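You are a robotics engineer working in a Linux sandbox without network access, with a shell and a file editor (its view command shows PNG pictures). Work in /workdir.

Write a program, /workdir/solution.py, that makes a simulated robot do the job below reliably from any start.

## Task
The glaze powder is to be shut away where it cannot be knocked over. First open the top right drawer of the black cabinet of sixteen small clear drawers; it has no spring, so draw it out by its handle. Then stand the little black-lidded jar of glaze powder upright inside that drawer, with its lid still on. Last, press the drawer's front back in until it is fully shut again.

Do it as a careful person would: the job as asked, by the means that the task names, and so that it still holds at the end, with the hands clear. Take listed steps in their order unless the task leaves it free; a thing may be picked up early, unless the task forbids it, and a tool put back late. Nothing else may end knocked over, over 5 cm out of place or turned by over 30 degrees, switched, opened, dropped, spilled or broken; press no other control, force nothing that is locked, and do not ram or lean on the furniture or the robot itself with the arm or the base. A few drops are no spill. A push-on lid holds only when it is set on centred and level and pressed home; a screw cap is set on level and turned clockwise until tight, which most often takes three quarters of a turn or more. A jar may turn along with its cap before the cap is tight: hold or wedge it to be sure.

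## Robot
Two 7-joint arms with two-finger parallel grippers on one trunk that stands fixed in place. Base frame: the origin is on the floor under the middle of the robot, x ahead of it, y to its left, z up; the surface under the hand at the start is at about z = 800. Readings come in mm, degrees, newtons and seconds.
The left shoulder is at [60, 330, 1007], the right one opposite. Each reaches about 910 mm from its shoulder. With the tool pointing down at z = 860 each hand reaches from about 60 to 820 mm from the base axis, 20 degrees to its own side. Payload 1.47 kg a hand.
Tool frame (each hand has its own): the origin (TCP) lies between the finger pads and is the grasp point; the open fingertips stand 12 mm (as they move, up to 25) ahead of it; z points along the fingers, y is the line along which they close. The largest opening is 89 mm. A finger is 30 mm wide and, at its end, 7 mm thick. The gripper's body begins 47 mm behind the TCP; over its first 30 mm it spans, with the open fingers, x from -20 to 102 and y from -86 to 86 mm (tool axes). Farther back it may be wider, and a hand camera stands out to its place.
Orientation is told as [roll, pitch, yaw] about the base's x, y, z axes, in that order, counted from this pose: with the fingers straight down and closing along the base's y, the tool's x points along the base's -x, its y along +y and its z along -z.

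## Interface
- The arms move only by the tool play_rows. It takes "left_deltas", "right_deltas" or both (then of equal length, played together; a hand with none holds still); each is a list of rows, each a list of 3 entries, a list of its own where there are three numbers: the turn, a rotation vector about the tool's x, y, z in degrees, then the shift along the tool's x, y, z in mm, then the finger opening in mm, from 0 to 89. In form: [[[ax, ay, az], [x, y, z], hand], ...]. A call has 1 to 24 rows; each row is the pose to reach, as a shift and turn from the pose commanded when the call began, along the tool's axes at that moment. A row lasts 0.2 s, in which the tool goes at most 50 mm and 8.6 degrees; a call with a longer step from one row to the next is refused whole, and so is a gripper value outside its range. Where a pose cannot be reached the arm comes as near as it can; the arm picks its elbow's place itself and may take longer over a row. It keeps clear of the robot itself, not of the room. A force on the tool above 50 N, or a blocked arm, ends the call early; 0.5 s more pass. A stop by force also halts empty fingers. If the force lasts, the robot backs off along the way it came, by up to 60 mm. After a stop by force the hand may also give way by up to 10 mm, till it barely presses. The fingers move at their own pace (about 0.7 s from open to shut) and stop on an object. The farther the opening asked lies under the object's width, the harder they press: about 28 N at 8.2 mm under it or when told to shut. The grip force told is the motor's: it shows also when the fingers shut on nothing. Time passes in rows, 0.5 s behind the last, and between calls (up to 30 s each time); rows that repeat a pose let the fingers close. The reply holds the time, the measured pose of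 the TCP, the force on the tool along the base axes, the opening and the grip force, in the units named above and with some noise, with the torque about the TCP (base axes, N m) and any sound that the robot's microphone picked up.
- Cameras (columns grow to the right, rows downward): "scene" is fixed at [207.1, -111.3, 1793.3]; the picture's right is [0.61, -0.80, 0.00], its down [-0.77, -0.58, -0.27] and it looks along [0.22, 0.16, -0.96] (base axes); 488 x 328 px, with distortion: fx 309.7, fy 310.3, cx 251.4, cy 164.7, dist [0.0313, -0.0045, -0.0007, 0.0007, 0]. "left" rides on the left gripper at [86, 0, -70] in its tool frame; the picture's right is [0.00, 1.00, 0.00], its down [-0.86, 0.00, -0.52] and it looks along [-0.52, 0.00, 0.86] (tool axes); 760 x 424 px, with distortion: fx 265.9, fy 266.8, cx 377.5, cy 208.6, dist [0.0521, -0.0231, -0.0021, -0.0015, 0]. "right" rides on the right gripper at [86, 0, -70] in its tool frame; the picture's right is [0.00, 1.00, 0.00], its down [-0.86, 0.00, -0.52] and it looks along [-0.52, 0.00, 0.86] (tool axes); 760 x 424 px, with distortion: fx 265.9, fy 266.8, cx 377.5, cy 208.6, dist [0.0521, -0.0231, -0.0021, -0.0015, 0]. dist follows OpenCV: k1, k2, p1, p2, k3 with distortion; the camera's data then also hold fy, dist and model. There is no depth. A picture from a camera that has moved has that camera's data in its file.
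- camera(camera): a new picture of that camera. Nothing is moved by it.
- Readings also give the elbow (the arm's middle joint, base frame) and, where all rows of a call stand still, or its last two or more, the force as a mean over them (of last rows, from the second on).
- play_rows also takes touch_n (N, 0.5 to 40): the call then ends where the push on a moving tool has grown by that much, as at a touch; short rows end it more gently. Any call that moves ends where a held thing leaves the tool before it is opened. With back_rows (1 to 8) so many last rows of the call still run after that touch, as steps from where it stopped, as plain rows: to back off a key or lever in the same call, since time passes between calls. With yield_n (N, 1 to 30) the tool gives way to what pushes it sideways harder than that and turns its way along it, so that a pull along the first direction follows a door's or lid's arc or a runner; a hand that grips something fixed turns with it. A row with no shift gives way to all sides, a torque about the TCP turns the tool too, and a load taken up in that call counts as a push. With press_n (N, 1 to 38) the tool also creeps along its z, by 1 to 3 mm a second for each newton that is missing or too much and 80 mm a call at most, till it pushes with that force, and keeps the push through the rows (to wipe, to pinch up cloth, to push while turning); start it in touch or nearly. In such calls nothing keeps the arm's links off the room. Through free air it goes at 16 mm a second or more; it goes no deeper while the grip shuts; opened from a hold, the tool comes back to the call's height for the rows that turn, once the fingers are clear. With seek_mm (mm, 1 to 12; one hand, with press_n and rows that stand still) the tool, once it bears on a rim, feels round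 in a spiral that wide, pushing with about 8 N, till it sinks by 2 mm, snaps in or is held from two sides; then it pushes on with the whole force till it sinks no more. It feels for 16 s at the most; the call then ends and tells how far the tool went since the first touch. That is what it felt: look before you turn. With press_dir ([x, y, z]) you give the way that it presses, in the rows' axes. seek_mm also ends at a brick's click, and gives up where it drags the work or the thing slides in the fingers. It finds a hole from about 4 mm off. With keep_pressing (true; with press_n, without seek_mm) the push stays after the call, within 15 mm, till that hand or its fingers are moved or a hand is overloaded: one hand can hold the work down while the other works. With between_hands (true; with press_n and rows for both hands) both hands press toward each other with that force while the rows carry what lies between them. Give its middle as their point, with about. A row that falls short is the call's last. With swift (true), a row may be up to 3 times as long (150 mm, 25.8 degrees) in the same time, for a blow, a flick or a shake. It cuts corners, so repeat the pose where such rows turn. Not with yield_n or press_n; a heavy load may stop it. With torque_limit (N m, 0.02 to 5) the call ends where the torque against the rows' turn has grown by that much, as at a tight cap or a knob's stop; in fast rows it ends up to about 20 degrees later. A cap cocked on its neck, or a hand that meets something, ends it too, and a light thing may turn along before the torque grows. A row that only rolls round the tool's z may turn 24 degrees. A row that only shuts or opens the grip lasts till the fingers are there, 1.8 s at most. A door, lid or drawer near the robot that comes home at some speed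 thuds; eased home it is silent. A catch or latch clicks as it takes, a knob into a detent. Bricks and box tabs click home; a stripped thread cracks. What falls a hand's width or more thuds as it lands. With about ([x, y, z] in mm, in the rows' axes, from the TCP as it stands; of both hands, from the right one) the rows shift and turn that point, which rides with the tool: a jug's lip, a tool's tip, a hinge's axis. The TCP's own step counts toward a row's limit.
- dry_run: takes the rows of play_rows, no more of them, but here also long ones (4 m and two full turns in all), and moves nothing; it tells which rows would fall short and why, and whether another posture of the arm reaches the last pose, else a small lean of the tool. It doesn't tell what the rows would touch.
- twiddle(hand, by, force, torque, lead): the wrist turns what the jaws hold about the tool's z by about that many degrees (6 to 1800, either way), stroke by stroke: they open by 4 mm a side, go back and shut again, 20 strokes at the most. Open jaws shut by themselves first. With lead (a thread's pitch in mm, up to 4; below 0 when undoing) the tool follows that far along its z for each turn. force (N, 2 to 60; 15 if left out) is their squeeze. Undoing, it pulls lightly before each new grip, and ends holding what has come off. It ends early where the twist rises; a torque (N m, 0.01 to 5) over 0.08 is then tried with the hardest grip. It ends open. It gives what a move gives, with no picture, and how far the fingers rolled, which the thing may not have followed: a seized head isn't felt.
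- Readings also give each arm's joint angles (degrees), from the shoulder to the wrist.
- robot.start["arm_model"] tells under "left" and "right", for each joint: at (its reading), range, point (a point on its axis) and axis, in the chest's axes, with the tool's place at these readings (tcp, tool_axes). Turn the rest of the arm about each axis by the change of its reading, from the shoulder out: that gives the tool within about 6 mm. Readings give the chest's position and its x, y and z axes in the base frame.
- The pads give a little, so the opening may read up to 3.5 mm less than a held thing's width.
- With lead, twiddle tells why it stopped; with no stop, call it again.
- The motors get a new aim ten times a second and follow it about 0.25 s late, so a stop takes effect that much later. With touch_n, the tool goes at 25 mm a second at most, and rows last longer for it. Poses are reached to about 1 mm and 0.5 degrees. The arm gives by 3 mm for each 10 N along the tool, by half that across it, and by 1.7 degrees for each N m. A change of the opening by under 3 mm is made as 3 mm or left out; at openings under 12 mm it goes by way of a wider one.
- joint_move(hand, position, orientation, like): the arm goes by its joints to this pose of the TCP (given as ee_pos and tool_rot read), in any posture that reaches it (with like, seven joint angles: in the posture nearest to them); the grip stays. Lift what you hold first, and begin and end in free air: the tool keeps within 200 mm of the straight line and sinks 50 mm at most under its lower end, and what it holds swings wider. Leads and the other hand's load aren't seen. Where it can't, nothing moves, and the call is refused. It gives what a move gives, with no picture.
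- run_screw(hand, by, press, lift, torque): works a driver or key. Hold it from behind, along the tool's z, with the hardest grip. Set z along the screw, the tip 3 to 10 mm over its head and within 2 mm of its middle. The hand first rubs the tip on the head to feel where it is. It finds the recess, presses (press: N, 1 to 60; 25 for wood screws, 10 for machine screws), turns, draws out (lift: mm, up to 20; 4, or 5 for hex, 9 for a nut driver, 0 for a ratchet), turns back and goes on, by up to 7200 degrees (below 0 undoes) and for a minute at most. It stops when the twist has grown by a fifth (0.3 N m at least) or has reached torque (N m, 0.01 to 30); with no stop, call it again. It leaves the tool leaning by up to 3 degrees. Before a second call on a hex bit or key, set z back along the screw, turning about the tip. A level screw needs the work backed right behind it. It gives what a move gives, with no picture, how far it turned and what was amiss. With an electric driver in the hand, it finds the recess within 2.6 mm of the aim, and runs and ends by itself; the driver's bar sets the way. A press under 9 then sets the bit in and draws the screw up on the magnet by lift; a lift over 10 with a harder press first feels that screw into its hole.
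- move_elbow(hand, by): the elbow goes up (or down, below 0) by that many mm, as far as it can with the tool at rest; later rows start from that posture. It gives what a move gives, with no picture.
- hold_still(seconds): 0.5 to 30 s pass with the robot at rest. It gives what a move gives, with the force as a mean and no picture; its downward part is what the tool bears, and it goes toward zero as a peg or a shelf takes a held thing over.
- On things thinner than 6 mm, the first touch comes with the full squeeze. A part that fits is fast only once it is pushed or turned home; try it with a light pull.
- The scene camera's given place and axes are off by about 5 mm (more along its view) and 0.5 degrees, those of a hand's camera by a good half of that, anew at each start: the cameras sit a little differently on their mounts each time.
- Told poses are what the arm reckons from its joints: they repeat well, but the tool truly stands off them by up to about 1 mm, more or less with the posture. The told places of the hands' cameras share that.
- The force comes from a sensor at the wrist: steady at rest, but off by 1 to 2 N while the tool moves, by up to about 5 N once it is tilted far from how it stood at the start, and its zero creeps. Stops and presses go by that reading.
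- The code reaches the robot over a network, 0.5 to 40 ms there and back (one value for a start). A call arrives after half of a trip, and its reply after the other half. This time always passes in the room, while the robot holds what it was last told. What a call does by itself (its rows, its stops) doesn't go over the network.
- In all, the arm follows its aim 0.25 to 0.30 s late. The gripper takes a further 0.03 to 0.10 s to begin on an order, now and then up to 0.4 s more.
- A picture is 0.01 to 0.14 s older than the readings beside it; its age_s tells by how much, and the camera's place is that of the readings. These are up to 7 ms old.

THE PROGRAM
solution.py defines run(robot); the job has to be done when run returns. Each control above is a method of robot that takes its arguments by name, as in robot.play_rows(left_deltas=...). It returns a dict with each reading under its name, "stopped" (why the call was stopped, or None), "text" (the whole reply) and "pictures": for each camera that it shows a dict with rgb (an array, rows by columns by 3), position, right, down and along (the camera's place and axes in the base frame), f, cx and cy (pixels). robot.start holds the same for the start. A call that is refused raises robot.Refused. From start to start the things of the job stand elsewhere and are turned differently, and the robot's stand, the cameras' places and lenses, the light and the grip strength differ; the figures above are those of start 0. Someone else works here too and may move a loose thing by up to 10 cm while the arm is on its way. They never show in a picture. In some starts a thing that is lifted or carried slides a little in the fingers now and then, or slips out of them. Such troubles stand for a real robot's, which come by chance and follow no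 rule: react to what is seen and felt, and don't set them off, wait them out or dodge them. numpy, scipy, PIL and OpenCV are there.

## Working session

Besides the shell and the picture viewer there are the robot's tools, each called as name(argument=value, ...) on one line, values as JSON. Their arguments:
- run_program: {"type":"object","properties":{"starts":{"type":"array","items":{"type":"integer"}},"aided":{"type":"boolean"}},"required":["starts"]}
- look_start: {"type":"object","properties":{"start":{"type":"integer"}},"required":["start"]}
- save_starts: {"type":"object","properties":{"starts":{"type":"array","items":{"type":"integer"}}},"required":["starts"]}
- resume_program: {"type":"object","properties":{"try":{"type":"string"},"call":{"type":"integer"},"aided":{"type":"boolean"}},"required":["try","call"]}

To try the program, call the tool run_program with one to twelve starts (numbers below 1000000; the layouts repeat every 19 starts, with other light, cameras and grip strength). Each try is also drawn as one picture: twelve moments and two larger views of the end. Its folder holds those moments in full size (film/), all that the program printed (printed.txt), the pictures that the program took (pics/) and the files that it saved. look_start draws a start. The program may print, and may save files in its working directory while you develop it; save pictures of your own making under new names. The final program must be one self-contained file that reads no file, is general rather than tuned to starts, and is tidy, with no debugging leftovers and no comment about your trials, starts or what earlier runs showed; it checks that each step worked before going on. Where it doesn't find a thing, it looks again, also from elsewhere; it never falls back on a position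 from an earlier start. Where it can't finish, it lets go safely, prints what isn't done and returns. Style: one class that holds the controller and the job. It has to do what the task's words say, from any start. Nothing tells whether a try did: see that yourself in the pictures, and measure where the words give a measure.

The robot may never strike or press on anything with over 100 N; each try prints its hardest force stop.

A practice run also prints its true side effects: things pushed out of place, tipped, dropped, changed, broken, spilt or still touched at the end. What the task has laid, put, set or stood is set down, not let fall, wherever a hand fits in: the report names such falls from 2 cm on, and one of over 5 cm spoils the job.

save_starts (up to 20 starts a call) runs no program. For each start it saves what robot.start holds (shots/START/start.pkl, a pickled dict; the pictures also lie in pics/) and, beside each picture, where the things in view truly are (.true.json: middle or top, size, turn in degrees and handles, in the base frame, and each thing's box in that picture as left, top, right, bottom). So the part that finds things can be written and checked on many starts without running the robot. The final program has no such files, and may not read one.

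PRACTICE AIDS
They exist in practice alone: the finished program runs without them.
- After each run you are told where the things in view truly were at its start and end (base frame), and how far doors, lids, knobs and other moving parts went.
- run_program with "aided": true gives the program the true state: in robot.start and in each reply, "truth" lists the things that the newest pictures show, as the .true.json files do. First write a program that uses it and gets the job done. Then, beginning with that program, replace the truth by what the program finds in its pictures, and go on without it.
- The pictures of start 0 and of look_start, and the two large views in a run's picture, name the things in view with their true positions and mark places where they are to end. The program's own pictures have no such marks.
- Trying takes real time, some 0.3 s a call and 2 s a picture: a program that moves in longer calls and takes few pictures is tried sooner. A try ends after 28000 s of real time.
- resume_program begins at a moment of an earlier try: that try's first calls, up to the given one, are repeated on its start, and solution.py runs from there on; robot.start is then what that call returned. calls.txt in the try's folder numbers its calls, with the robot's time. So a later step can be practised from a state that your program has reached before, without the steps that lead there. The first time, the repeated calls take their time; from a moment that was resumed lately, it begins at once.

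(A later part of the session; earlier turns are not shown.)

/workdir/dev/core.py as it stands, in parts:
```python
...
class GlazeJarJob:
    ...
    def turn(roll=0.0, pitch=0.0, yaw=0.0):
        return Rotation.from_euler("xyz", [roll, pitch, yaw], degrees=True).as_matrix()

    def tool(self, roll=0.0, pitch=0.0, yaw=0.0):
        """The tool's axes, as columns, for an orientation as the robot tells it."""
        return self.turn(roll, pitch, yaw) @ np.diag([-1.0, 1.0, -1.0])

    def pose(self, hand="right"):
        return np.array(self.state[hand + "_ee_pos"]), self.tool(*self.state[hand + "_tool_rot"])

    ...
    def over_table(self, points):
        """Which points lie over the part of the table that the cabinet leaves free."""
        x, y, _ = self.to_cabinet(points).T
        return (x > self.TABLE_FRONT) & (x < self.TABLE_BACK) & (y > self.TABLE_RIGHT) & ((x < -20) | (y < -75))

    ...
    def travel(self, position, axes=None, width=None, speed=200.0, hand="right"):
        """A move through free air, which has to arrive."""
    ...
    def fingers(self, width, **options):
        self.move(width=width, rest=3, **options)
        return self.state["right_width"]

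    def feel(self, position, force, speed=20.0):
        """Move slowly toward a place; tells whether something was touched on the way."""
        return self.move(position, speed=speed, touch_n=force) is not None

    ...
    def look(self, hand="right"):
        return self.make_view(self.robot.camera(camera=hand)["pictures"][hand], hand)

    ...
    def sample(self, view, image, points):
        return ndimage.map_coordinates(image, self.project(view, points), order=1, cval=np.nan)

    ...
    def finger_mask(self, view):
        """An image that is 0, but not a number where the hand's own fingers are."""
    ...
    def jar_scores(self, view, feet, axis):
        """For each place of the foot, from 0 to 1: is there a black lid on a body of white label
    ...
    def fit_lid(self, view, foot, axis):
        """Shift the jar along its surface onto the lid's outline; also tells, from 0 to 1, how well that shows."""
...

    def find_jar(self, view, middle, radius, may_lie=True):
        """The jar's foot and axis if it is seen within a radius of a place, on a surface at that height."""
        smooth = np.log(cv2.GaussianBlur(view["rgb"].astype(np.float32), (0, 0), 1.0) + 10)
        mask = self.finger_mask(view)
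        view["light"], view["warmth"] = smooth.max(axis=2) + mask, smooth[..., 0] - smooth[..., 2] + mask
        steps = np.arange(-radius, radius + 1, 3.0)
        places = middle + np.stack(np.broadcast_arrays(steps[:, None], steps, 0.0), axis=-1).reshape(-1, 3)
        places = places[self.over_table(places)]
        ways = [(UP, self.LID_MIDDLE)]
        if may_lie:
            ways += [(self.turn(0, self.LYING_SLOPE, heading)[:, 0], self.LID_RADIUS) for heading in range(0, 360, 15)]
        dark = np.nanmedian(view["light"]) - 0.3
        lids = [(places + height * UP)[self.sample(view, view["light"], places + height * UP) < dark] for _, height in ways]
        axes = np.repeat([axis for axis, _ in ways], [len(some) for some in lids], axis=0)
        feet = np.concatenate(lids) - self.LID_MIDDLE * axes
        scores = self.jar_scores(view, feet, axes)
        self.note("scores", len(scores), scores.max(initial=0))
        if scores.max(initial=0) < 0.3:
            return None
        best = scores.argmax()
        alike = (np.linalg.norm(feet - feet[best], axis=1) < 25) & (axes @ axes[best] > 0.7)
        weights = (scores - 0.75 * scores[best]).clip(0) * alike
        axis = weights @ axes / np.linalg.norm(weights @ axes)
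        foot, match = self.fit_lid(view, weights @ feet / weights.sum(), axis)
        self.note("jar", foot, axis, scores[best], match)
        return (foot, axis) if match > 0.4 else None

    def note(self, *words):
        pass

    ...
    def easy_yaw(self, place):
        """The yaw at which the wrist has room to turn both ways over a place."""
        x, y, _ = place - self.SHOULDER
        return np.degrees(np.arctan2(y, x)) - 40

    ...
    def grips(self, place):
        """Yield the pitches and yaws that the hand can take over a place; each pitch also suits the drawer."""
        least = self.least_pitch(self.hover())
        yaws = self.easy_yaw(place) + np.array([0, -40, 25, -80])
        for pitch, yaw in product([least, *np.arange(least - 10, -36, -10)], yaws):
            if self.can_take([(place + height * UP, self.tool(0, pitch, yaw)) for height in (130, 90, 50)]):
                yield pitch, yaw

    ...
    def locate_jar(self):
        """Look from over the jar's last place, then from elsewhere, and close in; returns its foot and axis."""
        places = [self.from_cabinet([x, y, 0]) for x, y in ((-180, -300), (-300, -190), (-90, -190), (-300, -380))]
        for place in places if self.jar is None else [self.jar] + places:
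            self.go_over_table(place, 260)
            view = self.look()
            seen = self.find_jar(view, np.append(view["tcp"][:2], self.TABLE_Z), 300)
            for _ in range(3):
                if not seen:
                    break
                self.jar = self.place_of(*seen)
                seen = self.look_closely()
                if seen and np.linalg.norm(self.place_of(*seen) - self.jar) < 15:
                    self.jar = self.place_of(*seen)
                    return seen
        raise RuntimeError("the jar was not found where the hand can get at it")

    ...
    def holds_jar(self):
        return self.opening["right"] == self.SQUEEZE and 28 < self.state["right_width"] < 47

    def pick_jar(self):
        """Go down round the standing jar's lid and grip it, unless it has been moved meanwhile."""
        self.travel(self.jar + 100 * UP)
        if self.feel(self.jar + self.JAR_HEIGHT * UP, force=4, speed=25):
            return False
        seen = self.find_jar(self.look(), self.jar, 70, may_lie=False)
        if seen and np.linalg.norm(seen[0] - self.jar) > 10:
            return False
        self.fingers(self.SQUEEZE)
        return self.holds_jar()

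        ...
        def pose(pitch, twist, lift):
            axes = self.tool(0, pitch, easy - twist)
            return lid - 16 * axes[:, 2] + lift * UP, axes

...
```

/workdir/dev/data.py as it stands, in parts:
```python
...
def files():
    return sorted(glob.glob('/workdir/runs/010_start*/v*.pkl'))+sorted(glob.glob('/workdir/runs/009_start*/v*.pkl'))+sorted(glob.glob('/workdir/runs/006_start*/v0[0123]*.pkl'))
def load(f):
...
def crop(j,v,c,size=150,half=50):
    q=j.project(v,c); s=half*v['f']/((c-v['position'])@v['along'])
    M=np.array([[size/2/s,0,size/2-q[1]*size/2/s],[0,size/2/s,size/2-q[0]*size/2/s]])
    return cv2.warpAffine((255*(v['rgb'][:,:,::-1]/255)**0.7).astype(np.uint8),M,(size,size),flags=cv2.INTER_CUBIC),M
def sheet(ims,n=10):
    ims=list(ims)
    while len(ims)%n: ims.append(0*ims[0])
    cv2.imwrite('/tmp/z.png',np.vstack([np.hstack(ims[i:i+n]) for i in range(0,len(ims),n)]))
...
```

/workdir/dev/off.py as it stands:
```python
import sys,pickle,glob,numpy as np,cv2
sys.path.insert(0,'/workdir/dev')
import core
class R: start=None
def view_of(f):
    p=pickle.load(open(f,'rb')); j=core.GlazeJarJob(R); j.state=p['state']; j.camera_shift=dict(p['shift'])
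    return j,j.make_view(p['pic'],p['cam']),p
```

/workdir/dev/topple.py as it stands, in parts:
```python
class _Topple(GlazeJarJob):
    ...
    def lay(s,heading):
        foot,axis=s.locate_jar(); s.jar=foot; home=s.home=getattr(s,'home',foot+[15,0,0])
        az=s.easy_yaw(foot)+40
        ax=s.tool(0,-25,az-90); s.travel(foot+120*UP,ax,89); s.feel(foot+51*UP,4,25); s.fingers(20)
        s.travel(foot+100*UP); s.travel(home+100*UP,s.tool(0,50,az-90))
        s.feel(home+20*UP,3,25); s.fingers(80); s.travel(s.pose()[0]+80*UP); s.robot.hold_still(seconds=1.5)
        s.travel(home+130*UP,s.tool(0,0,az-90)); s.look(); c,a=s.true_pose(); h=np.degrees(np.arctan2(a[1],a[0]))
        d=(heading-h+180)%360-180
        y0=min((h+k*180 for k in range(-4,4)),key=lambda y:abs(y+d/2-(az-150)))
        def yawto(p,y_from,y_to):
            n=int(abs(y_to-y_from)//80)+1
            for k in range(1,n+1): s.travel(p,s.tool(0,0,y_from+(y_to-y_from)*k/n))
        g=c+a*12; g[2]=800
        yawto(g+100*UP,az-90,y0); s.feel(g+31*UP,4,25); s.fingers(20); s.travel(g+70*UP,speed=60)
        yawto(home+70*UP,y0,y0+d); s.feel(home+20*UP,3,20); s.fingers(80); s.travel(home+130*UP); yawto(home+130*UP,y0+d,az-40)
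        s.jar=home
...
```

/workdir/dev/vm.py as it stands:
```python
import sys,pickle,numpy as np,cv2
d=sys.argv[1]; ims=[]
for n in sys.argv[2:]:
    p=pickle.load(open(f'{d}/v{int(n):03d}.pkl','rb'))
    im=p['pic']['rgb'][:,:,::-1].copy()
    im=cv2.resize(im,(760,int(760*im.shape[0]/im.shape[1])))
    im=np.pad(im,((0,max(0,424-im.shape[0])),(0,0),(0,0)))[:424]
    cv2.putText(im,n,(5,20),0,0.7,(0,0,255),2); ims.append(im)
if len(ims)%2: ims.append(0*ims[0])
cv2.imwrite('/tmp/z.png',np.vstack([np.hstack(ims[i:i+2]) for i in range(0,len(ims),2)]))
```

run_program(starts=[18,12,15], aided=true)

```text
start 18: the program ran to its end; ended at 132 s after 91 calls; force stops 0; side effects: none; picture: runs/012_start18/film.png
truly, at the start (base frame, mm): top right parts cabinet drawer middle [759.0, 24.0, 1048.0], slid to 0.0 (shut 0.0, open 125.0); glaze powder jar middle [561.0, -260.0, 824.0], turned -90.0 degrees; lid middle [561.0, -260.0, 845.0], turned -90.0 degrees
truly, at the end (base frame, mm): top right parts cabinet drawer middle [759.0, 24.0, 1048.0], slid to -0.0 (shut 0.0, open 125.0); glaze powder jar middle [737.0, 24.0, 1055.0], turned -55.0 degrees; lid middle [737.0, 24.0, 1076.0], turned -55.0 degrees; model kerbstone middle [717.0, 24.0, 964.0], turned -82.0 degrees; top third parts cabinet drawer middle [759.0, 121.0, 1048.0], slid to 0.0 (shut 0.0, open 125.0); model plank middle [714.0, 121.0, 959.0], turned -95.0 degrees; second right parts cabinet drawer middle [759.0, 24.0, 975.0], slid to 0.0 (shut 0.0, open 125.0); model kerbstone middle [757.0, 24.0, 964.0], turned -96.0 degrees; model door step middle [717.0, 216.0, 1035.0], turned -99.0 degrees; second third parts cabinet drawer middle [759.0, 121.0, 975.0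], slid to 0.0 (shut 0.0, open 125.0); model plank middle [759.0, 124.0, 959.0], turned -90.0 degrees; top second parts cabinet drawer middle [759.0, 218.0, 1048.0], slid to 0.0 (shut 0.0, open 125.0); balsa strip middle [719.0, 24.0, 887.0], turned -83.0 degrees; model door step middle [760.0, 220.0, 1035.0], turned -83.0 degrees; cork tile middle [718.0, 218.0, 960.0], turned -97.0 degrees; third right parts cabinet drawer middle [759.0, 24.0, 902.0], slid to 0.0 (shut 0.0, open 125.0)
truly, parts that move: top right parts cabinet drawer slides from 0 (shut) to 125 (open) mm: 0 at the start, 0 to 120.4 on the way, -0 at the end; top second parts cabinet drawer slides from 0 (shut) to 125 (open) mm: 0 at the start, 0 to 0 on the way, 0 at the end; top left parts cabinet drawer slides from 0 (shut) to 125 (open) mm: 0 at the start, 0 to 0 on the way, 0 at the end; top third parts cabinet drawer slides from 0 (shut) to 125 (open) mm: 0 at the start, 0 to 0 on the way, 0 at the end; second second parts cabinet drawer slides from 0 (shut) to 125 (open) mm: 0 at the start, 0 to 0 on the way, 0 at the end; second left parts cabinet drawer slides from 0 (shut) to 125 (open) mm: 0 at the start, 0 to 0 on the way, 0 at the end; second right parts cabinet drawer slides from 0 (shut) to 125 (open) mm: 0 at the start, 0 to 0 on the way, 0 at the end; second third parts cabinet drawer slides from 0 (shut) to 125 (open) mm: 0 at the start, 0 to 0 on the way, 0 at the end
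Done: the jar stands in the shut drawer.

start 12: the program ran to its end; ended at 161 s after 122 calls; force stops 0; side effects: none; picture: runs/012_start12/film.png
truly, at the start (base frame, mm): top right parts cabinet drawer middle [709.0, 24.0, 1048.0], slid to 0.0 (shut 0.0, open 125.0); glaze powder jar middle [450.0, -153.0, 824.0], turned -90.0 degrees; top right parts cabinet drawer inside top [710.0, 24.0, 1031.0], turned -90.0 degrees; model door step middle [667.0, 217.0, 1035.0], turned -99.0 degrees; top third parts cabinet drawer middle [709.0, 121.0, 1048.0], slid to 0.0 (shut 0.0, open 125.0); lid middle [450.0, -153.0, 845.0], turned -90.0 degrees; top second parts cabinet drawer middle [709.0, 218.0, 1048.0], slid to 0.0 (shut 0.0, open 125.0); model plank middle [664.0, 121.0, 959.0], turned -95.0 degrees; model door step middle [710.0, 220.0, 1035.0], turned -83.0 degrees; model cobble middle [666.0, 315.0, 1036.0], turned -86.0 degrees; model kerbstone middle [667.0, 24.0, 964.0], turned -82.0 degrees; cork tile middle [668.0, 218.0, 960.0], turned -97.0 degrees; second third parts cabinet drawer middle [709.0, 121.0, 975.0], slid to 0.0 (shut 0.0, open 125.0); model plank middle [709.0, 124.0, 959.0], turned -90.0 degrees; second right parts cabinet drawer middle [709.0, 24.0, 975.0], slid to 0.0 (shut 0.0, open 125.0); top left parts cabinet drawer middle [709.0, 315.0, 1048.0], slid to 0.0 (shut 0.0, open 125.0)
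truly, at the end (base frame, mm): top right parts cabinet drawer middle [590.0, 24.0, 1048.0], slid to 119.0 (shut 0.0, open 125.0); glaze powder jar middle [548.0, 24.0, 1055.0], turned -73.0 degrees; top right parts cabinet drawer inside top [592.0, 24.0, 1031.0], turned -90.0 degrees; lid middle [548.0, 24.0, 1076.0], turned -73.0 degrees; model door step middle [667.0, 217.0, 1035.0], turned -99.0 degrees; top second parts cabinet drawer middle [709.0, 218.0, 1048.0], slid to 0.0 (shut 0.0, open 125.0); top left parts cabinet drawer middle [709.0, 315.0, 1048.0], slid to 0.0 (shut 0.0, open 125.0); model door step middle [710.0, 220.0, 1035.0], turned -83.0 degrees; top third parts cabinet drawer middle [709.0, 121.0, 1048.0], slid to 0.0 (shut 0.0, open 125.0); cork tile middle [668.0, 218.0, 960.0], turned -97.0 degrees; second second parts cabinet drawer middle [709.0, 218.0, 975.0], slid to 0.0 (shut 0.0, open 125.0); second left parts cabinet drawer middle [709.0, 315.0, 975.0], slid to 0.0 (shut 0.0, open 125.0); model plank middle [664.0, 121.0, 959.0], turned -95.0 degrees; cork tile middle [709.0, 218.0, 960.0], turned -90.0 degrees; brick pattern roller middle [415.0, -660.0, 849.0], turned to 0.0 degrees (shut 0.0, open 360.0); second third parts cabinet drawer middle [709.0, 121.0, 975.0], slid to 0.0 (shut 0.0, open 125.0)
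truly, parts that move: top right parts cabinet drawer slides from 0 (shut) to 125 (open) mm: 0 at the start, 0 to 119.3 on the way, 119 at the end; top third parts cabinet drawer slides from 0 (shut) to 125 (open) mm: 0 at the start, 0 to 0 on the way, 0 at the end; top second parts cabinet drawer slides from 0 (shut) to 125 (open) mm: 0 at the start, 0 to 0 on the way, 0 at the end; second third parts cabinet drawer slides from 0 (shut) to 125 (open) mm: 0 at the start, 0 to 0 on the way, 0 at the end; second right parts cabinet drawer slides from 0 (shut) to 125 (open) mm: 0 at the start, 0 to 0 on the way, 0 at the end; top left parts cabinet drawer slides from 0 (shut) to 125 (open) mm: 0 at the start, 0 to 0 on the way, 0 at the end; second second parts cabinet drawer slides from 0 (shut) to 125 (open) mm: 0 at the start, 0 to 0 on the way, 0 at the end; second left parts cabinet drawer slides from 0 (shut) to 125 (open) mm: 0 at the start, 0 to 0 on the way, 0 at the end
Not done: stand the jar in the drawer, shut the drawer; the jar was not found where the hand can get at it.

start 15: the program ran to its end; ended at 139 s after 97 calls; force stops 0; side effects: none; picture: runs/012_start15/film.png
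truly, at the start (base frame, mm): top right parts cabinet drawer middle [609.0, 24.0, 1048.0], slid to 0.0 (shut 0.0, open 125.0); glaze powder jar middle [435.0, -260.0, 824.0], turned -90.0 degrees; top right parts cabinet drawer inside top [611.0, 24.0, 1031.0], turned -90.0 degrees; model door step middle [567.0, 216.0, 1035.0], turned -99.0 degrees; model kerbstone middle [567.0, 24.0, 964.0], turned -82.0 degrees; lid middle [435.0, -260.0, 845.0], turned -90.0 degrees; top third parts cabinet drawer middle [609.0, 121.0, 1048.0], slid to 0.0 (shut 0.0, open 125.0); second right parts cabinet drawer middle [609.0, 24.0, 975.0], slid to 0.0 (shut 0.0, open 125.0); top second parts cabinet drawer middle [609.0, 218.0, 1048.0], slid to 0.0 (shut 0.0, open 125.0); model door step middle [610.0, 220.0, 1035.0], turned -83.0 degrees; model cobble middle [566.0, 315.0, 1036.0], turned -86.0 degrees; model plank middle [564.0, 121.0, 959.0], turned -95.0 degrees; record board middle [465.0, -120.0, 801.0], turned -86.0 degrees; cork tile middle [568.0, 218.0, 960.0], turned -97.0 degrees; balsa strip middle [569.0, 24.0, 887.0], turned -83.0 degrees; top left parts cabinet drawer middle [609.0, 315.0, 1048.0], slid to 0.0 (shut 0.0, open 125.0)
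truly, at the end (base frame, mm): top right parts cabinet drawer middle [609.0, 24.0, 1048.0], slid to -0.0 (shut 0.0, open 125.0); glaze powder jar middle [586.0, 25.0, 1055.0], turned -58.0 degrees; top right parts cabinet drawer inside top [611.0, 24.0, 1031.0], turned -90.0 degrees; lid middle [586.0, 25.0, 1076.0], turned -58.0 degrees; model kerbstone middle [567.0, 24.0, 964.0], turned -82.0 degrees; top third parts cabinet drawer middle [609.0, 121.0, 1048.0], slid to 0.0 (shut 0.0, open 125.0); model plank middle [564.0, 121.0, 959.0], turned -95.0 degrees; second right parts cabinet drawer middle [609.0, 24.0, 975.0], slid to 0.0 (shut 0.0, open 125.0); model kerbstone middle [607.0, 24.0, 964.0], turned -96.0 degrees; model door step middle [567.0, 216.0, 1035.0], turned -99.0 degrees; second third parts cabinet drawer middle [609.0, 121.0, 975.0], slid to 0.0 (shut 0.0, open 125.0); model plank middle [609.0, 124.0, 959.0], turned -90.0 degrees; model cobble middle [566.0, 315.0, 1036.0], turned -86.0 degrees; balsa strip middle [569.0, 24.0, 887.0], turned -83.0 degrees; top second parts cabinet drawer middle [609.0, 218.0, 1048.0], slid to 0.0 (shut 0.0, open 125.0); model door step middle [610.0, 220.0, 1035.0], turned -83.0 degrees
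truly, parts that move: top right parts cabinet drawer slides from 0 (shut) to 125 (open) mm: 0 at the start, 0 to 119.9 on the way, -0 at the end; top third parts cabinet drawer slides from 0 (shut) to 125 (open) mm: 0 at the start, 0 to 0 on the way, 0 at the end; second right parts cabinet drawer slides from 0 (shut) to 125 (open) mm: 0 at the start, 0 to 0 on the way, 0 at the end; top second parts cabinet drawer slides from 0 (shut) to 125 (open) mm: 0 at the start, 0 to 0 on the way, 0 at the end; top left parts cabinet drawer slides from 0 (shut) to 125 (open) mm: 0 at the start, 0 to 0 on the way, 0 at the end; second second parts cabinet drawer slides from 0 (shut) to 125 (open) mm: 0 at the start, 0 to 0 on the way, 0 at the end; second left parts cabinet drawer slides from 0 (shut) to 125 (open) mm: 0 at the start, 0 to 0 on the way, 0 at the end; second third parts cabinet drawer slides from 0 (shut) to 125 (open) mm: 0 at the start, 0 to 0 on the way, 0 at the end
Done: the jar stands in the shut drawer.
```

```bash
cd /workdir; for d in runs/012_start12 runs/012_start15 runs/012_start18; do echo == $d; grep "note\|CAM\|fingers\|STOP" $d/log.txt | sed 's/ q \[[^]]*\]//; s/<stow_jar//g; s/ F \[[^]]*\]//' | grep -A9 "wrong by" | grep -v "CAM right look<locate\|CAM right look<look_cl" | cut -c1-150 | head -42; done
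```

```text
== runs/012_start12
   note === wrong by [97.35, -22.87, 0.0]
   note scores 34649 0.18
   note scores 48078 0.17
   note scores 38405 0.17
   note scores 52207 0.88
   note jar [450.27, -153.96, 800.0] [0.0, 0.0, 1.0] 0.88 0.93
--
   note === wrong by [90.6, -42.32, 0.0]
34 CAM right look<pick_jar<pick_jar | J [450.0, -153.0, 824.0] 0 D 119.1
   note scores 328 0.02
35 fingers<pick_jar<pick_jar 48.8 [542.3, -194.6, 851.2] [0.0, -20.9, -15.8] w 19.5 | J [450.0, -153.0, 824.0] 0 D 119.1   
   note scores 56781 0.23
   note scores 102538 0.9
   note jar [451.32, -155.1, 800.0] [0.0, 0.0, 1.0] 0.9 0.96
--
   note === wrong by [40.17, -44.57, 0.0]
50 CAM right look<pick_jar<pick_jar | J [450.0, -153.0, 824.0] 0 D 119.1
   note scores 482 0.52
   note jar [450.41, -153.14, 800.0] [0.0, 0.0, 1.0] 0.52 0.73
   note scores 79681 0.3
   note scores 101900 0.75
   note jar [451.14, -155.36, 800.0] [0.0, 0.0, 1.0] 0.75 0.96
--
   note === wrong by [-17.21, 46.94, 0.0]
64 feel<pick_jar<pick_jar 83.5 [434.2, -105.6, 860.1] [-0.1, -20.9, -16.1] w 88.9 | J [451.0, -153.0, 824.0] 0 D 119.1 STOP in row 10 (right hand): th
   note scores 86315 0.69
   note jar [451.32, -153.31, 800.0] [0.0, 0.0, 1.0] 0.69 0.9
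   note scores 44352 0.7
   note jar [451.94, -152.69, 800.0] [0.0, 0.0, 1.0] 0.7 0.88
   note === wrong by [34.86, -3.08, 0.0]
75 CAM right look<pick_jar<pick_jar | J [451.0, -153.0, 824.0] 0 D 119.1
   note scores 697 0.27
76 fingers<pick_jar<pick_jar 98.3 [486.0, -156.0, 850.1] [-0.3, -21.0, -15.4] w 19.5 | J [451.0, -153.0, 824.0] 0 D 119.1   
   note scores 99993 0.42
   note jar [452.29, -153.11, 800.0] [0.0, 0.0, 1.0] 0.42 0.89
   note scores 44969 0.79
   note jar [452.27, -152.66, 800.0] [0.0, 0.0, 1.0] 0.79 0.88
   note === wrong by [17.81, 9.1, 0.0]
87 CAM right look<pick_jar<pick_jar | J [451.0, -153.0, 824.0] 0 D 119.1
   note scores 722 0.24
88 fingers<pick_jar<pick_jar 112.5 [470.2, -143.3, 850.4] [0.3, -20.9, -16.1] w 35.9 | J [454.0, -140.0, 824.0] 0 D 119.1   
93 feel<set_down<carry_jar 125.6 [564.4, 25.4, 1081.3] [-0.1, -21.2, 0.5] w 35.9 | J [548.0, 24.0, 1055.0] 0 D 119.0 STOP in row 23 (right hand): the 
== runs/012_start15
   note === wrong by [-69.25, -72.14, 0.0]
   note scores 12015 0.72
   note jar [431.93, -260.99, 800.0] [0.0, 0.0, 1.0] 0.72 0.88
   note scores 21132 0.77
   note jar [433.73, -259.86, 800.0] [0.0, 0.0, 1.0] 0.77 0.9
   note === wrong by [-92.47, -38.08, 0.0]
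24 CAM right look<pick_jar<pick_jar | J [435.0, -260.0, 824.0] 0 D 119.7
   note scores 170 0.02
25 fingers<pick_jar<pick_jar 38.3 [341.2, -298.4, 851.6] [0.0, -4.2, -29.7] w 20.1 | J [435.0, -260.0, 824.0] 0 D 119.7   
   note scores 70659 0.81
   note jar [430.7, -260.25, 800.0] [0.0, 0.0, 1.0] 0.81 0.9
   note scores 20398 0.79
   note jar [432.99, -259.55, 800.0] [0.0, 0.0, 1.0] 0.79 0.9
   note === wrong by [-16.05, 57.81, 0.0]
36 CAM right look<pick_jar<pick_jar | J [435.0, -260.0, 824.0] 0 D 119.7
   note scores 394 0.14
37 fingers<pick_jar<pick_jar 53.0 [417.1, -201.9, 851.0] [-0.4, -3.9, -29.5] w 19.5 | J [435.0, -260.0, 824.0] 0 D 119.7   
   note scores 72837 0.67
   note jar [432.29, -259.54, 800.0] [0.0, 0.0, 1.0] 0.67 0.88
   note scores 21130 0.83
   note jar [433.2, -259.71, 800.0] [0.0, 0.0, 1.0] 0.83 0.9
   note === wrong by [-47.6, 15.3, 0.0]
48 CAM right look<pick_jar<pick_jar | J [435.0, -260.0, 824.0] 0 D 119.7
   note scores 410 0.2
49 fingers<pick_jar<pick_jar 67.8 [386.0, -244.7, 850.9] [-0.1, -4.0, -29.3] w 20.1 | J [435.0, -260.0, 824.0] 0 D 119.7   
   note scores 58416 0.73
   note jar [431.28, -259.65, 800.0] [0.0, 0.0, 1.0] 0.73 0.88
   note scores 21019 0.84
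   note jar [433.31, -259.8, 800.0] [0.0, 0.0, 1.0] 0.84 0.9
   note === wrong by [17.58, 30.26, 0.0]
59 feel<pick_jar<pick_jar 79.8 [450.9, -228.3, 864.3] [-0.1, -4.2, -29.3] w 88.8 | J [435.0, -260.0, 824.0] 0 D 119.7 STOP in row 9 (right hand): the 
   note scores 80202 0.66
   note jar [433.57, -259.48, 800.0] [0.0, 0.0, 1.0] 0.66 0.86
   note scores 20444 0.81
   note jar [433.59, -259.64, 800.0] [0.0, 0.0, 1.0] 0.81 0.9
   note === wrong by [-18.57, -7.42, 0.0]
70 CAM right look<pick_jar<pick_jar | J [435.0, -260.0, 824.0] 0 D 119.7
   note scores 437 0.42
   note jar [432.28, -259.27, 800.0] [0.0, 0.0, 1.0] 0.42 0.74
   note scores 94696 0.55
   note jar [432.26, -259.39, 800.0] [0.0, 0.0, 1.0] 0.55 0.87
   note scores 21336 0.82
== runs/012_start18
   note === wrong by [80.45, 59.4, 0.0]
   note scores 43392 0.17
   note scores 40205 0.16
   note scores 43989 0.83
   note jar [559.66, -258.16, 800.0] [0.0, 0.0, 1.0] 0.83 0.91
   note scores 43652 0.59
--
   note === wrong by [-82.05, -57.17, 0.0]
31 CAM right look<pick_jar<pick_jar | J [561.0, -260.0, 824.0] 0 D 120.2
   note scores 411 0.16
32 fingers<pick_jar<pick_jar 46.7 [480.7, -317.5, 851.2] [0.0, -29.2, -31.9] w 19.7 | J [561.0, -260.0, 824.0] 0 D 120.2   
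   note scores 99603 0.76
   note jar [560.63, -259.7, 800.0] [0.0, 0.0, 1.0] 0.76 0.92
   note scores 44242 0.64
   note jar [561.81, -260.31, 800.0] [0.0, 0.0, 1.0] 0.64 0.83
   note === wrong by [-20.52, -56.38, 0.0]
42 feel<pick_jar<pick_jar 59.6 [541.5, -317.0, 869.6] [-0.1, -28.8, -31.9] w 88.8 | J [561.0, -260.0, 824.0] 0 D 120.2 STOP in row 8 (right hand): the
   note scores 107840 0.77
   note jar [561.35, -259.85, 800.0] [0.0, 0.0, 1.0] 0.77 0.92
   note scores 44334 0.62
   note jar [562.25, -259.86, 800.0] [0.0, 0.0, 1.0] 0.62 0.84
   note === wrong by [-35.21, 35.5, 0.0]
53 CAM right look<pick_jar<pick_jar | J [561.0, -260.0, 824.0] 0 D 120.2
   note scores 635 0.34
   note jar [560.58, -258.76, 800.0] [0.0, 0.0, 1.0] 0.34 0.83
   note scores 63151 0.78
   note jar [561.49, -258.41, 800.0] [0.0, 0.0, 1.0] 0.78 0.89
   note scores 43608 0.69
   note jar [562.51, -259.85, 800.0] [0.0, 0.0, 1.0] 0.69 0.83
   note === wrong by [-34.76, -4.12, 0.0]
64 CAM right look<pick_jar<pick_jar | J [561.0, -260.0, 824.0] 0 D 120.2
   note scores 567 0.3
   note jar [562.49, -260.48, 800.0] [0.0, 0.0, 1.0] 0.3 0.85
   note scores 83001 0.75
   note jar [561.45, -259.05, 800.0] [0.0, 0.0, 1.0] 0.75 0.89
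   note scores 43256 0.68
   note jar [562.44, -259.96, 800.0] [0.0, 0.0, 1.0] 0.68 0.85
   note === wrong by [10.6, 16.96, 0.0]
75 CAM right look<pick_jar<pick_jar | J [561.0, -260.0, 824.0] 0 D 120.2
   note scores 674 0.22
76 fingers<pick_jar<pick_jar 99.8 [573.0, -242.8, 851.7] [-0.1, -28.8, -31.8] w 38.3 | J [573.0, -244.0, 824.0] 0 D 120.2   
81 feel<set_down<carry_jar 113.5 [616.3, 25.1, 1082.3] [0.1, -29.1, 0.1] w 38.3 | J [617.0, 24.0, 1055.0] 0 D 120.4 STOP in row 24 (right hand): the f
```

```bash
cd /workdir; grep -A2 "CAM.*stands_in" runs/012_start12/log.txt | cut -c1-120; python dev/vm.py runs/012_start12 87 97 99 84 2>&1 | tail -1; ls runs/012_start12/v0[89]*
```

```text
97 CAM right look<stands_in_drawer<stow_jar<stow_jar | J [548.0, 24.0, 1055.0] 0 D 119.0
   note scores 10005 0.62
   note jar [548.47, 53.64, 1053.15] [0.57, -0.81, -0.09] 0.62 0.59
--
99 CAM right look<stands_in_drawer<stow_jar<stow_jar | J [548.0, 24.0, 1055.0] 0 D 119.0
   note scores 9524 0.69
   note jar [529.24, 25.66, 1053.15] [1.0, 0.01, -0.09] 0.69 0.71
runs/012_start12/v081.pkl
runs/012_start12/v084.pkl
runs/012_start12/v087.pkl
runs/012_start12/v097.pkl
runs/012_start12/v099.pkl
```

View /tmp/z.png

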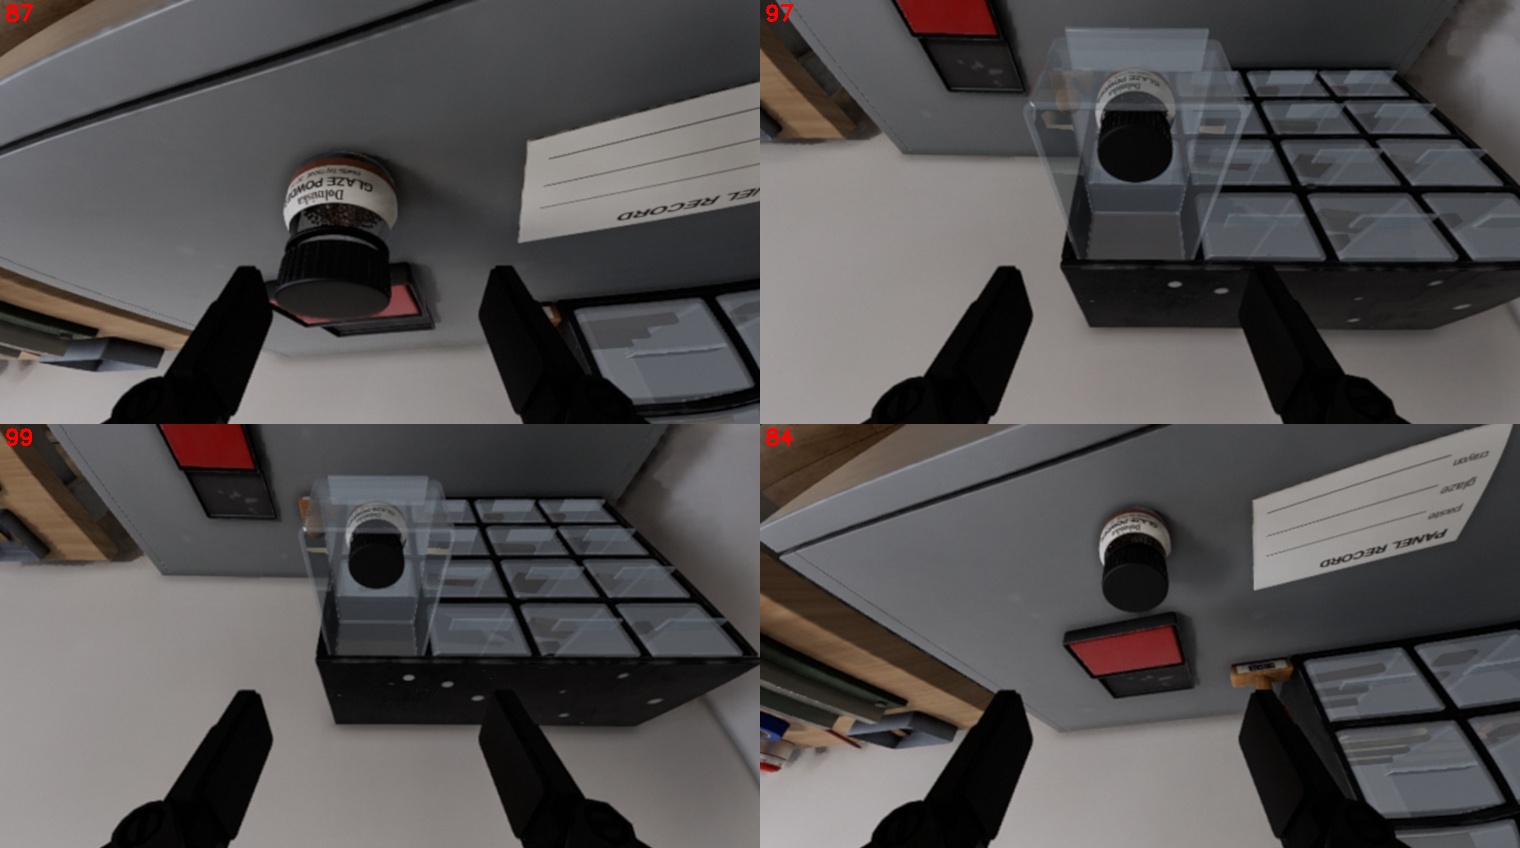

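```bash
cd /workdir; python - <<'E'
s=open('dev/core.py').read()
a=s.index('    def find_jar(self'); b=s.index('    def note(self')
new='''    def best_pose(self, view, lids, axes):
        """Of the given places of the lid and axes, the foot and axis that look most like the jar, and how much so."""
        lids = lids[self.sample(view, view["light"], lids) < np.nanmedian(view["light"]) - 0.3]
        if not len(lids):
            return None, None, 0.0
        lids, axes = np.tile(lids, (len(axes), 1)), np.repeat(axes, len(lids), axis=0)
        feet = lids - self.LID_MIDDLE * axes
        scores = self.jar_scores(view, feet, axes) + 1e-6
        best = scores.argmax()
        alike = (np.linalg.norm(lids - lids[best], axis=1) < 15) & (axes @ axes[best] > 0.7)
        weights = (scores - 0.75 * scores[best]).clip(0) * alike
        axis = weights @ axes / np.linalg.norm(weights @ axes)
        foot, match = self.fit_lid(view, weights @ feet / weights.sum(), axis)
        self.note("jar", foot, axis, scores[best], match)
        return foot, axis, scores[best] * max(match, 0.0) ** 3

    def find_jar(self, view, middle, radius, may_lie=True):
        """The jar's foot and axis if it is seen within a radius of a place, on a surface at that height."""
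        smooth = np.log(cv2.GaussianBlur(view["rgb"].astype(np.float32), (0, 0), 1.0) + 10)
        mask = self.finger_mask(view)
        view["light"], view["warmth"] = smooth.max(axis=2) + mask, smooth[..., 0] - smooth[..., 2] + mask
        steps = np.arange(-radius, radius + 1, 3.0)
        places = middle + np.stack(np.broadcast_arrays(steps[:, None], steps, 0.0), axis=-1).reshape(-1, 3)
        places = places[self.over_table(places)]
        poses = [self.best_pose(view, places + self.LID_MIDDLE * UP, [UP])]
        if may_lie:
            axes = [self.turn(0, self.LYING_SLOPE, heading)[:, 0] for heading in range(0, 360, 15)]
            poses.append(self.best_pose(view, places + self.LID_RADIUS * UP, axes))
        foot, axis, likeness = max(poses, key=lambda pose: pose[2])
        return (foot, axis) if likeness > 0.13 else None

'''
open('dev/core.py','w').write(s[:a]+new+s[b:])
s=open('dev/data.py').read()
s=s.replace("    return sorted(glob.glob('/workdir/runs/010_start*","    return sorted(glob.glob('/workdir/runs/01[0-9]_start*")
open('dev/data.py','w').write(s)
E
cat > dev/t9.py <<'E'
import sys,time; sys.path.insert(0,'/workdir/dev')
from data import *
from multiprocessing import Pool
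UP=core.UP
def one(f):
    d=load(f)
    if d is None: return None
    j,v,ft,a=d; c=ft+24*a; N=[]; j.note=lambda *x:N.append(x)
    base=np.append(c[:2],800 if c[2]<900 else 1031)
    j.find_jar(v,base+[1,1,0],48 if c[2]>900 else 80)
    if len(N)<2: return None
    t,w=(N[0],N[1]) if a[2]>.5 else (N[1],N[0])
    return f,[a[2]>.5,v['tcp'][2]-base[2],c[2]>900,np.linalg.norm((t[1]+44.5*t[2]-ft-44.5*a)[:2]),t[3],t[4],w[3],w[4]]
if __name__=='__main__':
    R_=[x for x in Pool(2).map(one,files()) if x]; pickle.dump(R_,open('/tmp/r9.pkl','wb'))
E
time python dev/t9.py; cat > /tmp/a.py <<'E'
import pickle,numpy as np
R_=pickle.load(open('/tmp/r9.pkl','rb')); r=np.array([x[1] for x in R_],float)
for st,lo,hi,dr in((1,0,60,0),(1,60,100,0),(1,100,200,0),(1,200,400,0),(1,0,400,1),(0,100,200,0),(0,200,400,0)):
    a=r[(r[:,0]==st)&(r[:,1]>lo)&(r[:,1]<=hi)&(r[:,2]==dr)]
    print(st,hi,dr,len(a),'err max %.1f'%a[:,3].max())
    for k in (0,1,2,3):
        t=a[:,4]*a[:,5]**k; w=a[:,6]*a[:,7].clip(0)**k
        print('    k',k,'true',np.sort(t)[:4].round(2),'med %.2f'%np.median(t),'ratio',np.sort(t/(w+1e-3))[:4].round(2))
E
python /tmp/a.py
```

```text
1 60 0 65 err max 59.3
    k 0 true [0.01 0.02 0.06 0.07] med 0.33 ratio [0.05 0.19 0.29 0.33]
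    k 1 true [0.   0.01 0.01 0.02] med 0.26 ratio [0.02 0.11 0.11 0.19]
    k 2 true [0.   0.   0.01 0.01] med 0.21 ratio [0.01 0.04 0.07 0.13]
    k 3 true [0. 0. 0. 0.] med 0.16 ratio [0.   0.01 0.04 0.08]
1 100 0 48 err max 91.9
    k 0 true [0.15 0.27 0.29 0.36] med 0.51 ratio [0.56 0.88 0.89 0.98]
    k 1 true [0.03 0.18 0.21 0.21] med 0.43 ratio [0.85 0.86 1.12 1.28]
    k 2 true [0.01 0.1  0.12 0.16] med 0.35 ratio [0.59 1.31 1.42 1.83]
    k 3 true [0.   0.05 0.08 0.1 ] med 0.28 ratio [0.35 1.79 1.98 2.59]
1 200 0 74 err max 5.6
    k 0 true [0.15 0.28 0.3  0.47] med 0.78 ratio [0.99 1.36 1.56 1.61]
    k 1 true [0.14 0.17 0.21 0.38] med 0.71 ratio [1.64 1.87 2.39 2.56]
    k 2 true [0.1  0.13 0.14 0.3 ] med 0.63 ratio [1.66 2.58 3.01 3.04]
    k 3 true [0.06 0.1  0.11 0.24] med 0.56 ratio [1.67 3.51 3.6  3.77]
1 400 0 89 err max 5.8
    k 0 true [0.04 0.25 0.27 0.35] med 0.73 ratio [0.2  1.02 1.05 1.06]
    k 1 true [0.02 0.15 0.17 0.32] med 0.65 ratio [0.26 0.8  1.02 1.11]
    k 2 true [0.02 0.08 0.12 0.29] med 0.59 ratio [0.34 0.63 0.95 1.16]
    k 3 true [0.01 0.04 0.08 0.26] med 0.52 ratio [0.44 0.49 0.88 1.22]
1 400 1 19 err max 1.8
    k 0 true [0.61 0.62 0.75 0.77] med 0.87 ratio [0.89 1.01 1.22 1.31]
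    k 1 true [0.6  0.61 0.71 0.74] med 0.83 ratio [1.24 1.68 1.76 1.8 ]
    k 2 true [0.59 0.59 0.68 0.71] med 0.80 ratio [1.72 2.12 2.27 2.66]
    k 3 true [0.57 0.58 0.64 0.68] med 0.76 ratio [2.39 2.67 2.94 3.93]
0 200 0 39 err max 4.5
    k 0 true [0.26 0.26 0.48 0.52] med 0.72 ratio [2.02 2.54 2.92 2.99]
    k 1 true [0.2  0.21 0.27 0.36] med 0.60 ratio [3.06 4.17 4.29 4.94]
    k 2 true [0.15 0.15 0.17 0.23] med 0.51 ratio [4.64 5.91 7.22 8.12]
    k 3 true [0.08 0.12 0.13 0.15] med 0.44 ratio [ 6.99  8.24 12.09 13.21]
0 400 0 35 err max 6.1
    k 0 true [0.21 0.31 0.51 0.52] med 0.72 ratio [1.6  1.66 1.92 2.06]
    k 1 true [0.12 0.22 0.41 0.43] med 0.65 ratio [1.73 1.83 2.26 2.4 ]
    k 2 true [0.07 0.15 0.32 0.36] med 0.57 ratio [1.87 2.02 2.24 2.78]
    k 3 true [0.04 0.1  0.26 0.3 ] med 0.50 ratio [1.99 2.22 2.23 3.24]
real	1m2.620s
user	1m48.762s
sys	0m12.089s
```

```bash
cd /workdir; cat > /tmp/show.py <<'E'
import sys; sys.path.insert(0,'/workdir/dev')
from data import *
R_=[x for x in pickle.load(open('/tmp/r9.pkl','rb')) if x[1][1]>100]
R_.sort(key=lambda x:x[1][4]*x[1][5]**2); ims=[]
for f,x in R_[:16]:
    j,v,ft,a=load(f); im,M=crop(j,v,ft+24*a,size=187,half=75)
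    cv2.putText(im,'%d s%.2f m%.2f w%.2f/%.2f'%(x[1],*x[4:8]),(2,12),0,0.38,(0,255,255),1); cv2.putText(im,f[14:],(2,180),0,0.35,(0,255,255),1); ims.append(im)
sheet(ims,8)
E
python /tmp/show.py
```

```text
(no output)
```

View /tmp/z.png

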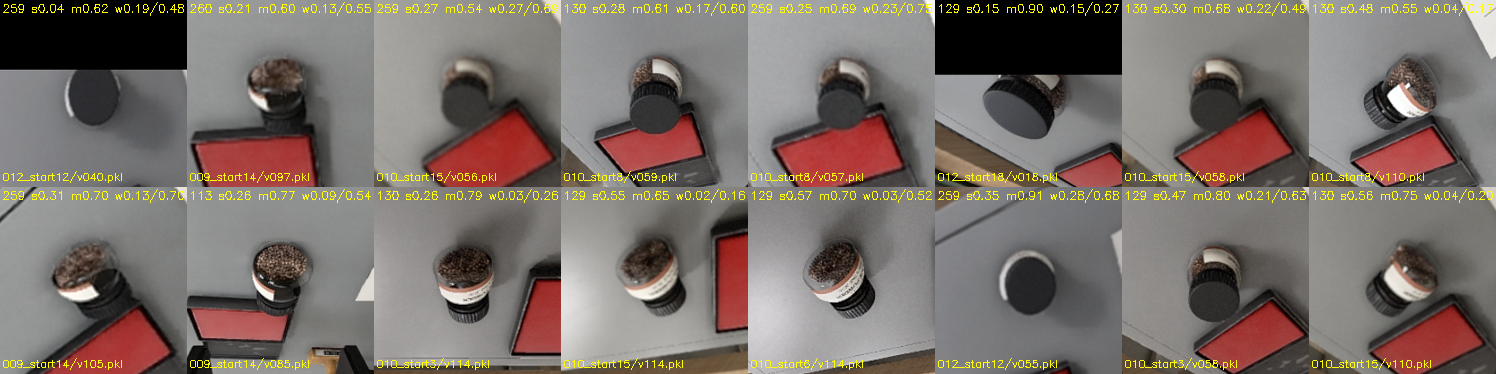

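```bash
cd /workdir; python - <<'E'
import pickle,numpy as np
R_=pickle.load(open('/tmp/r9.pkl','rb')); r=np.array([x[1] for x in R_],float)
a=r[(r[:,0]==1)&(r[:,1]<100)&(r[:,2]==0)]; L=a[:,4]*a[:,5]**2
print('wrong place likeness',np.sort(L[a[:,3]>8]).round(2)); 
for h in (60,100): print(h,[(t,(L[(a[:,1]<h)&(a[:,1]>h-40)]>t).mean().round(2)) for t in (0.06,0.1,0.17)])
s=open('dev/core.py').read()
s=s.replace("max(match, 0.0) ** 3","max(match, 0.0) ** 2")
s=s.replace("def find_jar(self, view, middle, radius, may_lie=True):","def find_jar(self, view, middle, radius, may_lie=True, least=0.17):")
s=s.replace("if likeness > 0.13 else None","if likeness > least else None")
s=s.replace('''self.TABLE_Z), 300)''','''self.TABLE_Z), 300, least=0.07)''')
s=s.replace("np.array([0, -40, 25, -80])","np.array([0, -40, -80, 25])")
a=s.index('        self.travel(self.jar + 100 * UP)'); b=s.index('        self.fingers(self.SQUEEZE)\n        return self.holds_jar()')
s=s[:a]+'''        for height in (85, self.JAR_HEIGHT):
            if self.feel(self.jar + height * UP, force=4, speed=25):
                return False
            seen = self.find_jar(self.look(), self.jar, 70, may_lie=False, least=0.1)
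            if seen and np.linalg.norm(seen[0] - self.jar) > 10:
                return False
'''+s[b:]
open('dev/core.py','w').write(s)
E
cat dev/core.py dev/wrap.py dev/topple.py > solution.py; python -c "import solution"
```

```text
wrong place likeness [0.   0.   0.01 0.01 0.01 0.01 0.01 0.02 0.04 0.06 0.09]
60 [(0.06, np.float64(0.85)), (0.1, np.float64(0.69)), (0.17, np.float64(0.55))]
100 [(0.06, np.float64(0.98)), (0.1, np.float64(0.98)), (0.17, np.float64(0.88))]
```

```bash
cd /workdir; sed -i 's/may_lie=False, least=0.1)/may_lie=False, least=0.12)/' dev/core.py
python - <<'E'
s=open('/workdir/dev/topple.py').read()
s=s.replace("        az=s.easy_yaw(foot)+40\n","        az=s.easy_yaw(foot)+40; s.travel(foot+130*UP,s.tool(0,0,az-60))\n")
s=s.replace("g=c+a*12;","g=c+a*17;").replace("s.feel(g+31*UP,4,25)","s.feel(g+29*UP,4,25)")
open('/workdir/dev/topple.py','w').write(s)
E
cat dev/core.py dev/wrap.py dev/topple.py > solution.py; python -c "import solution"
```

```text
(no output)
```

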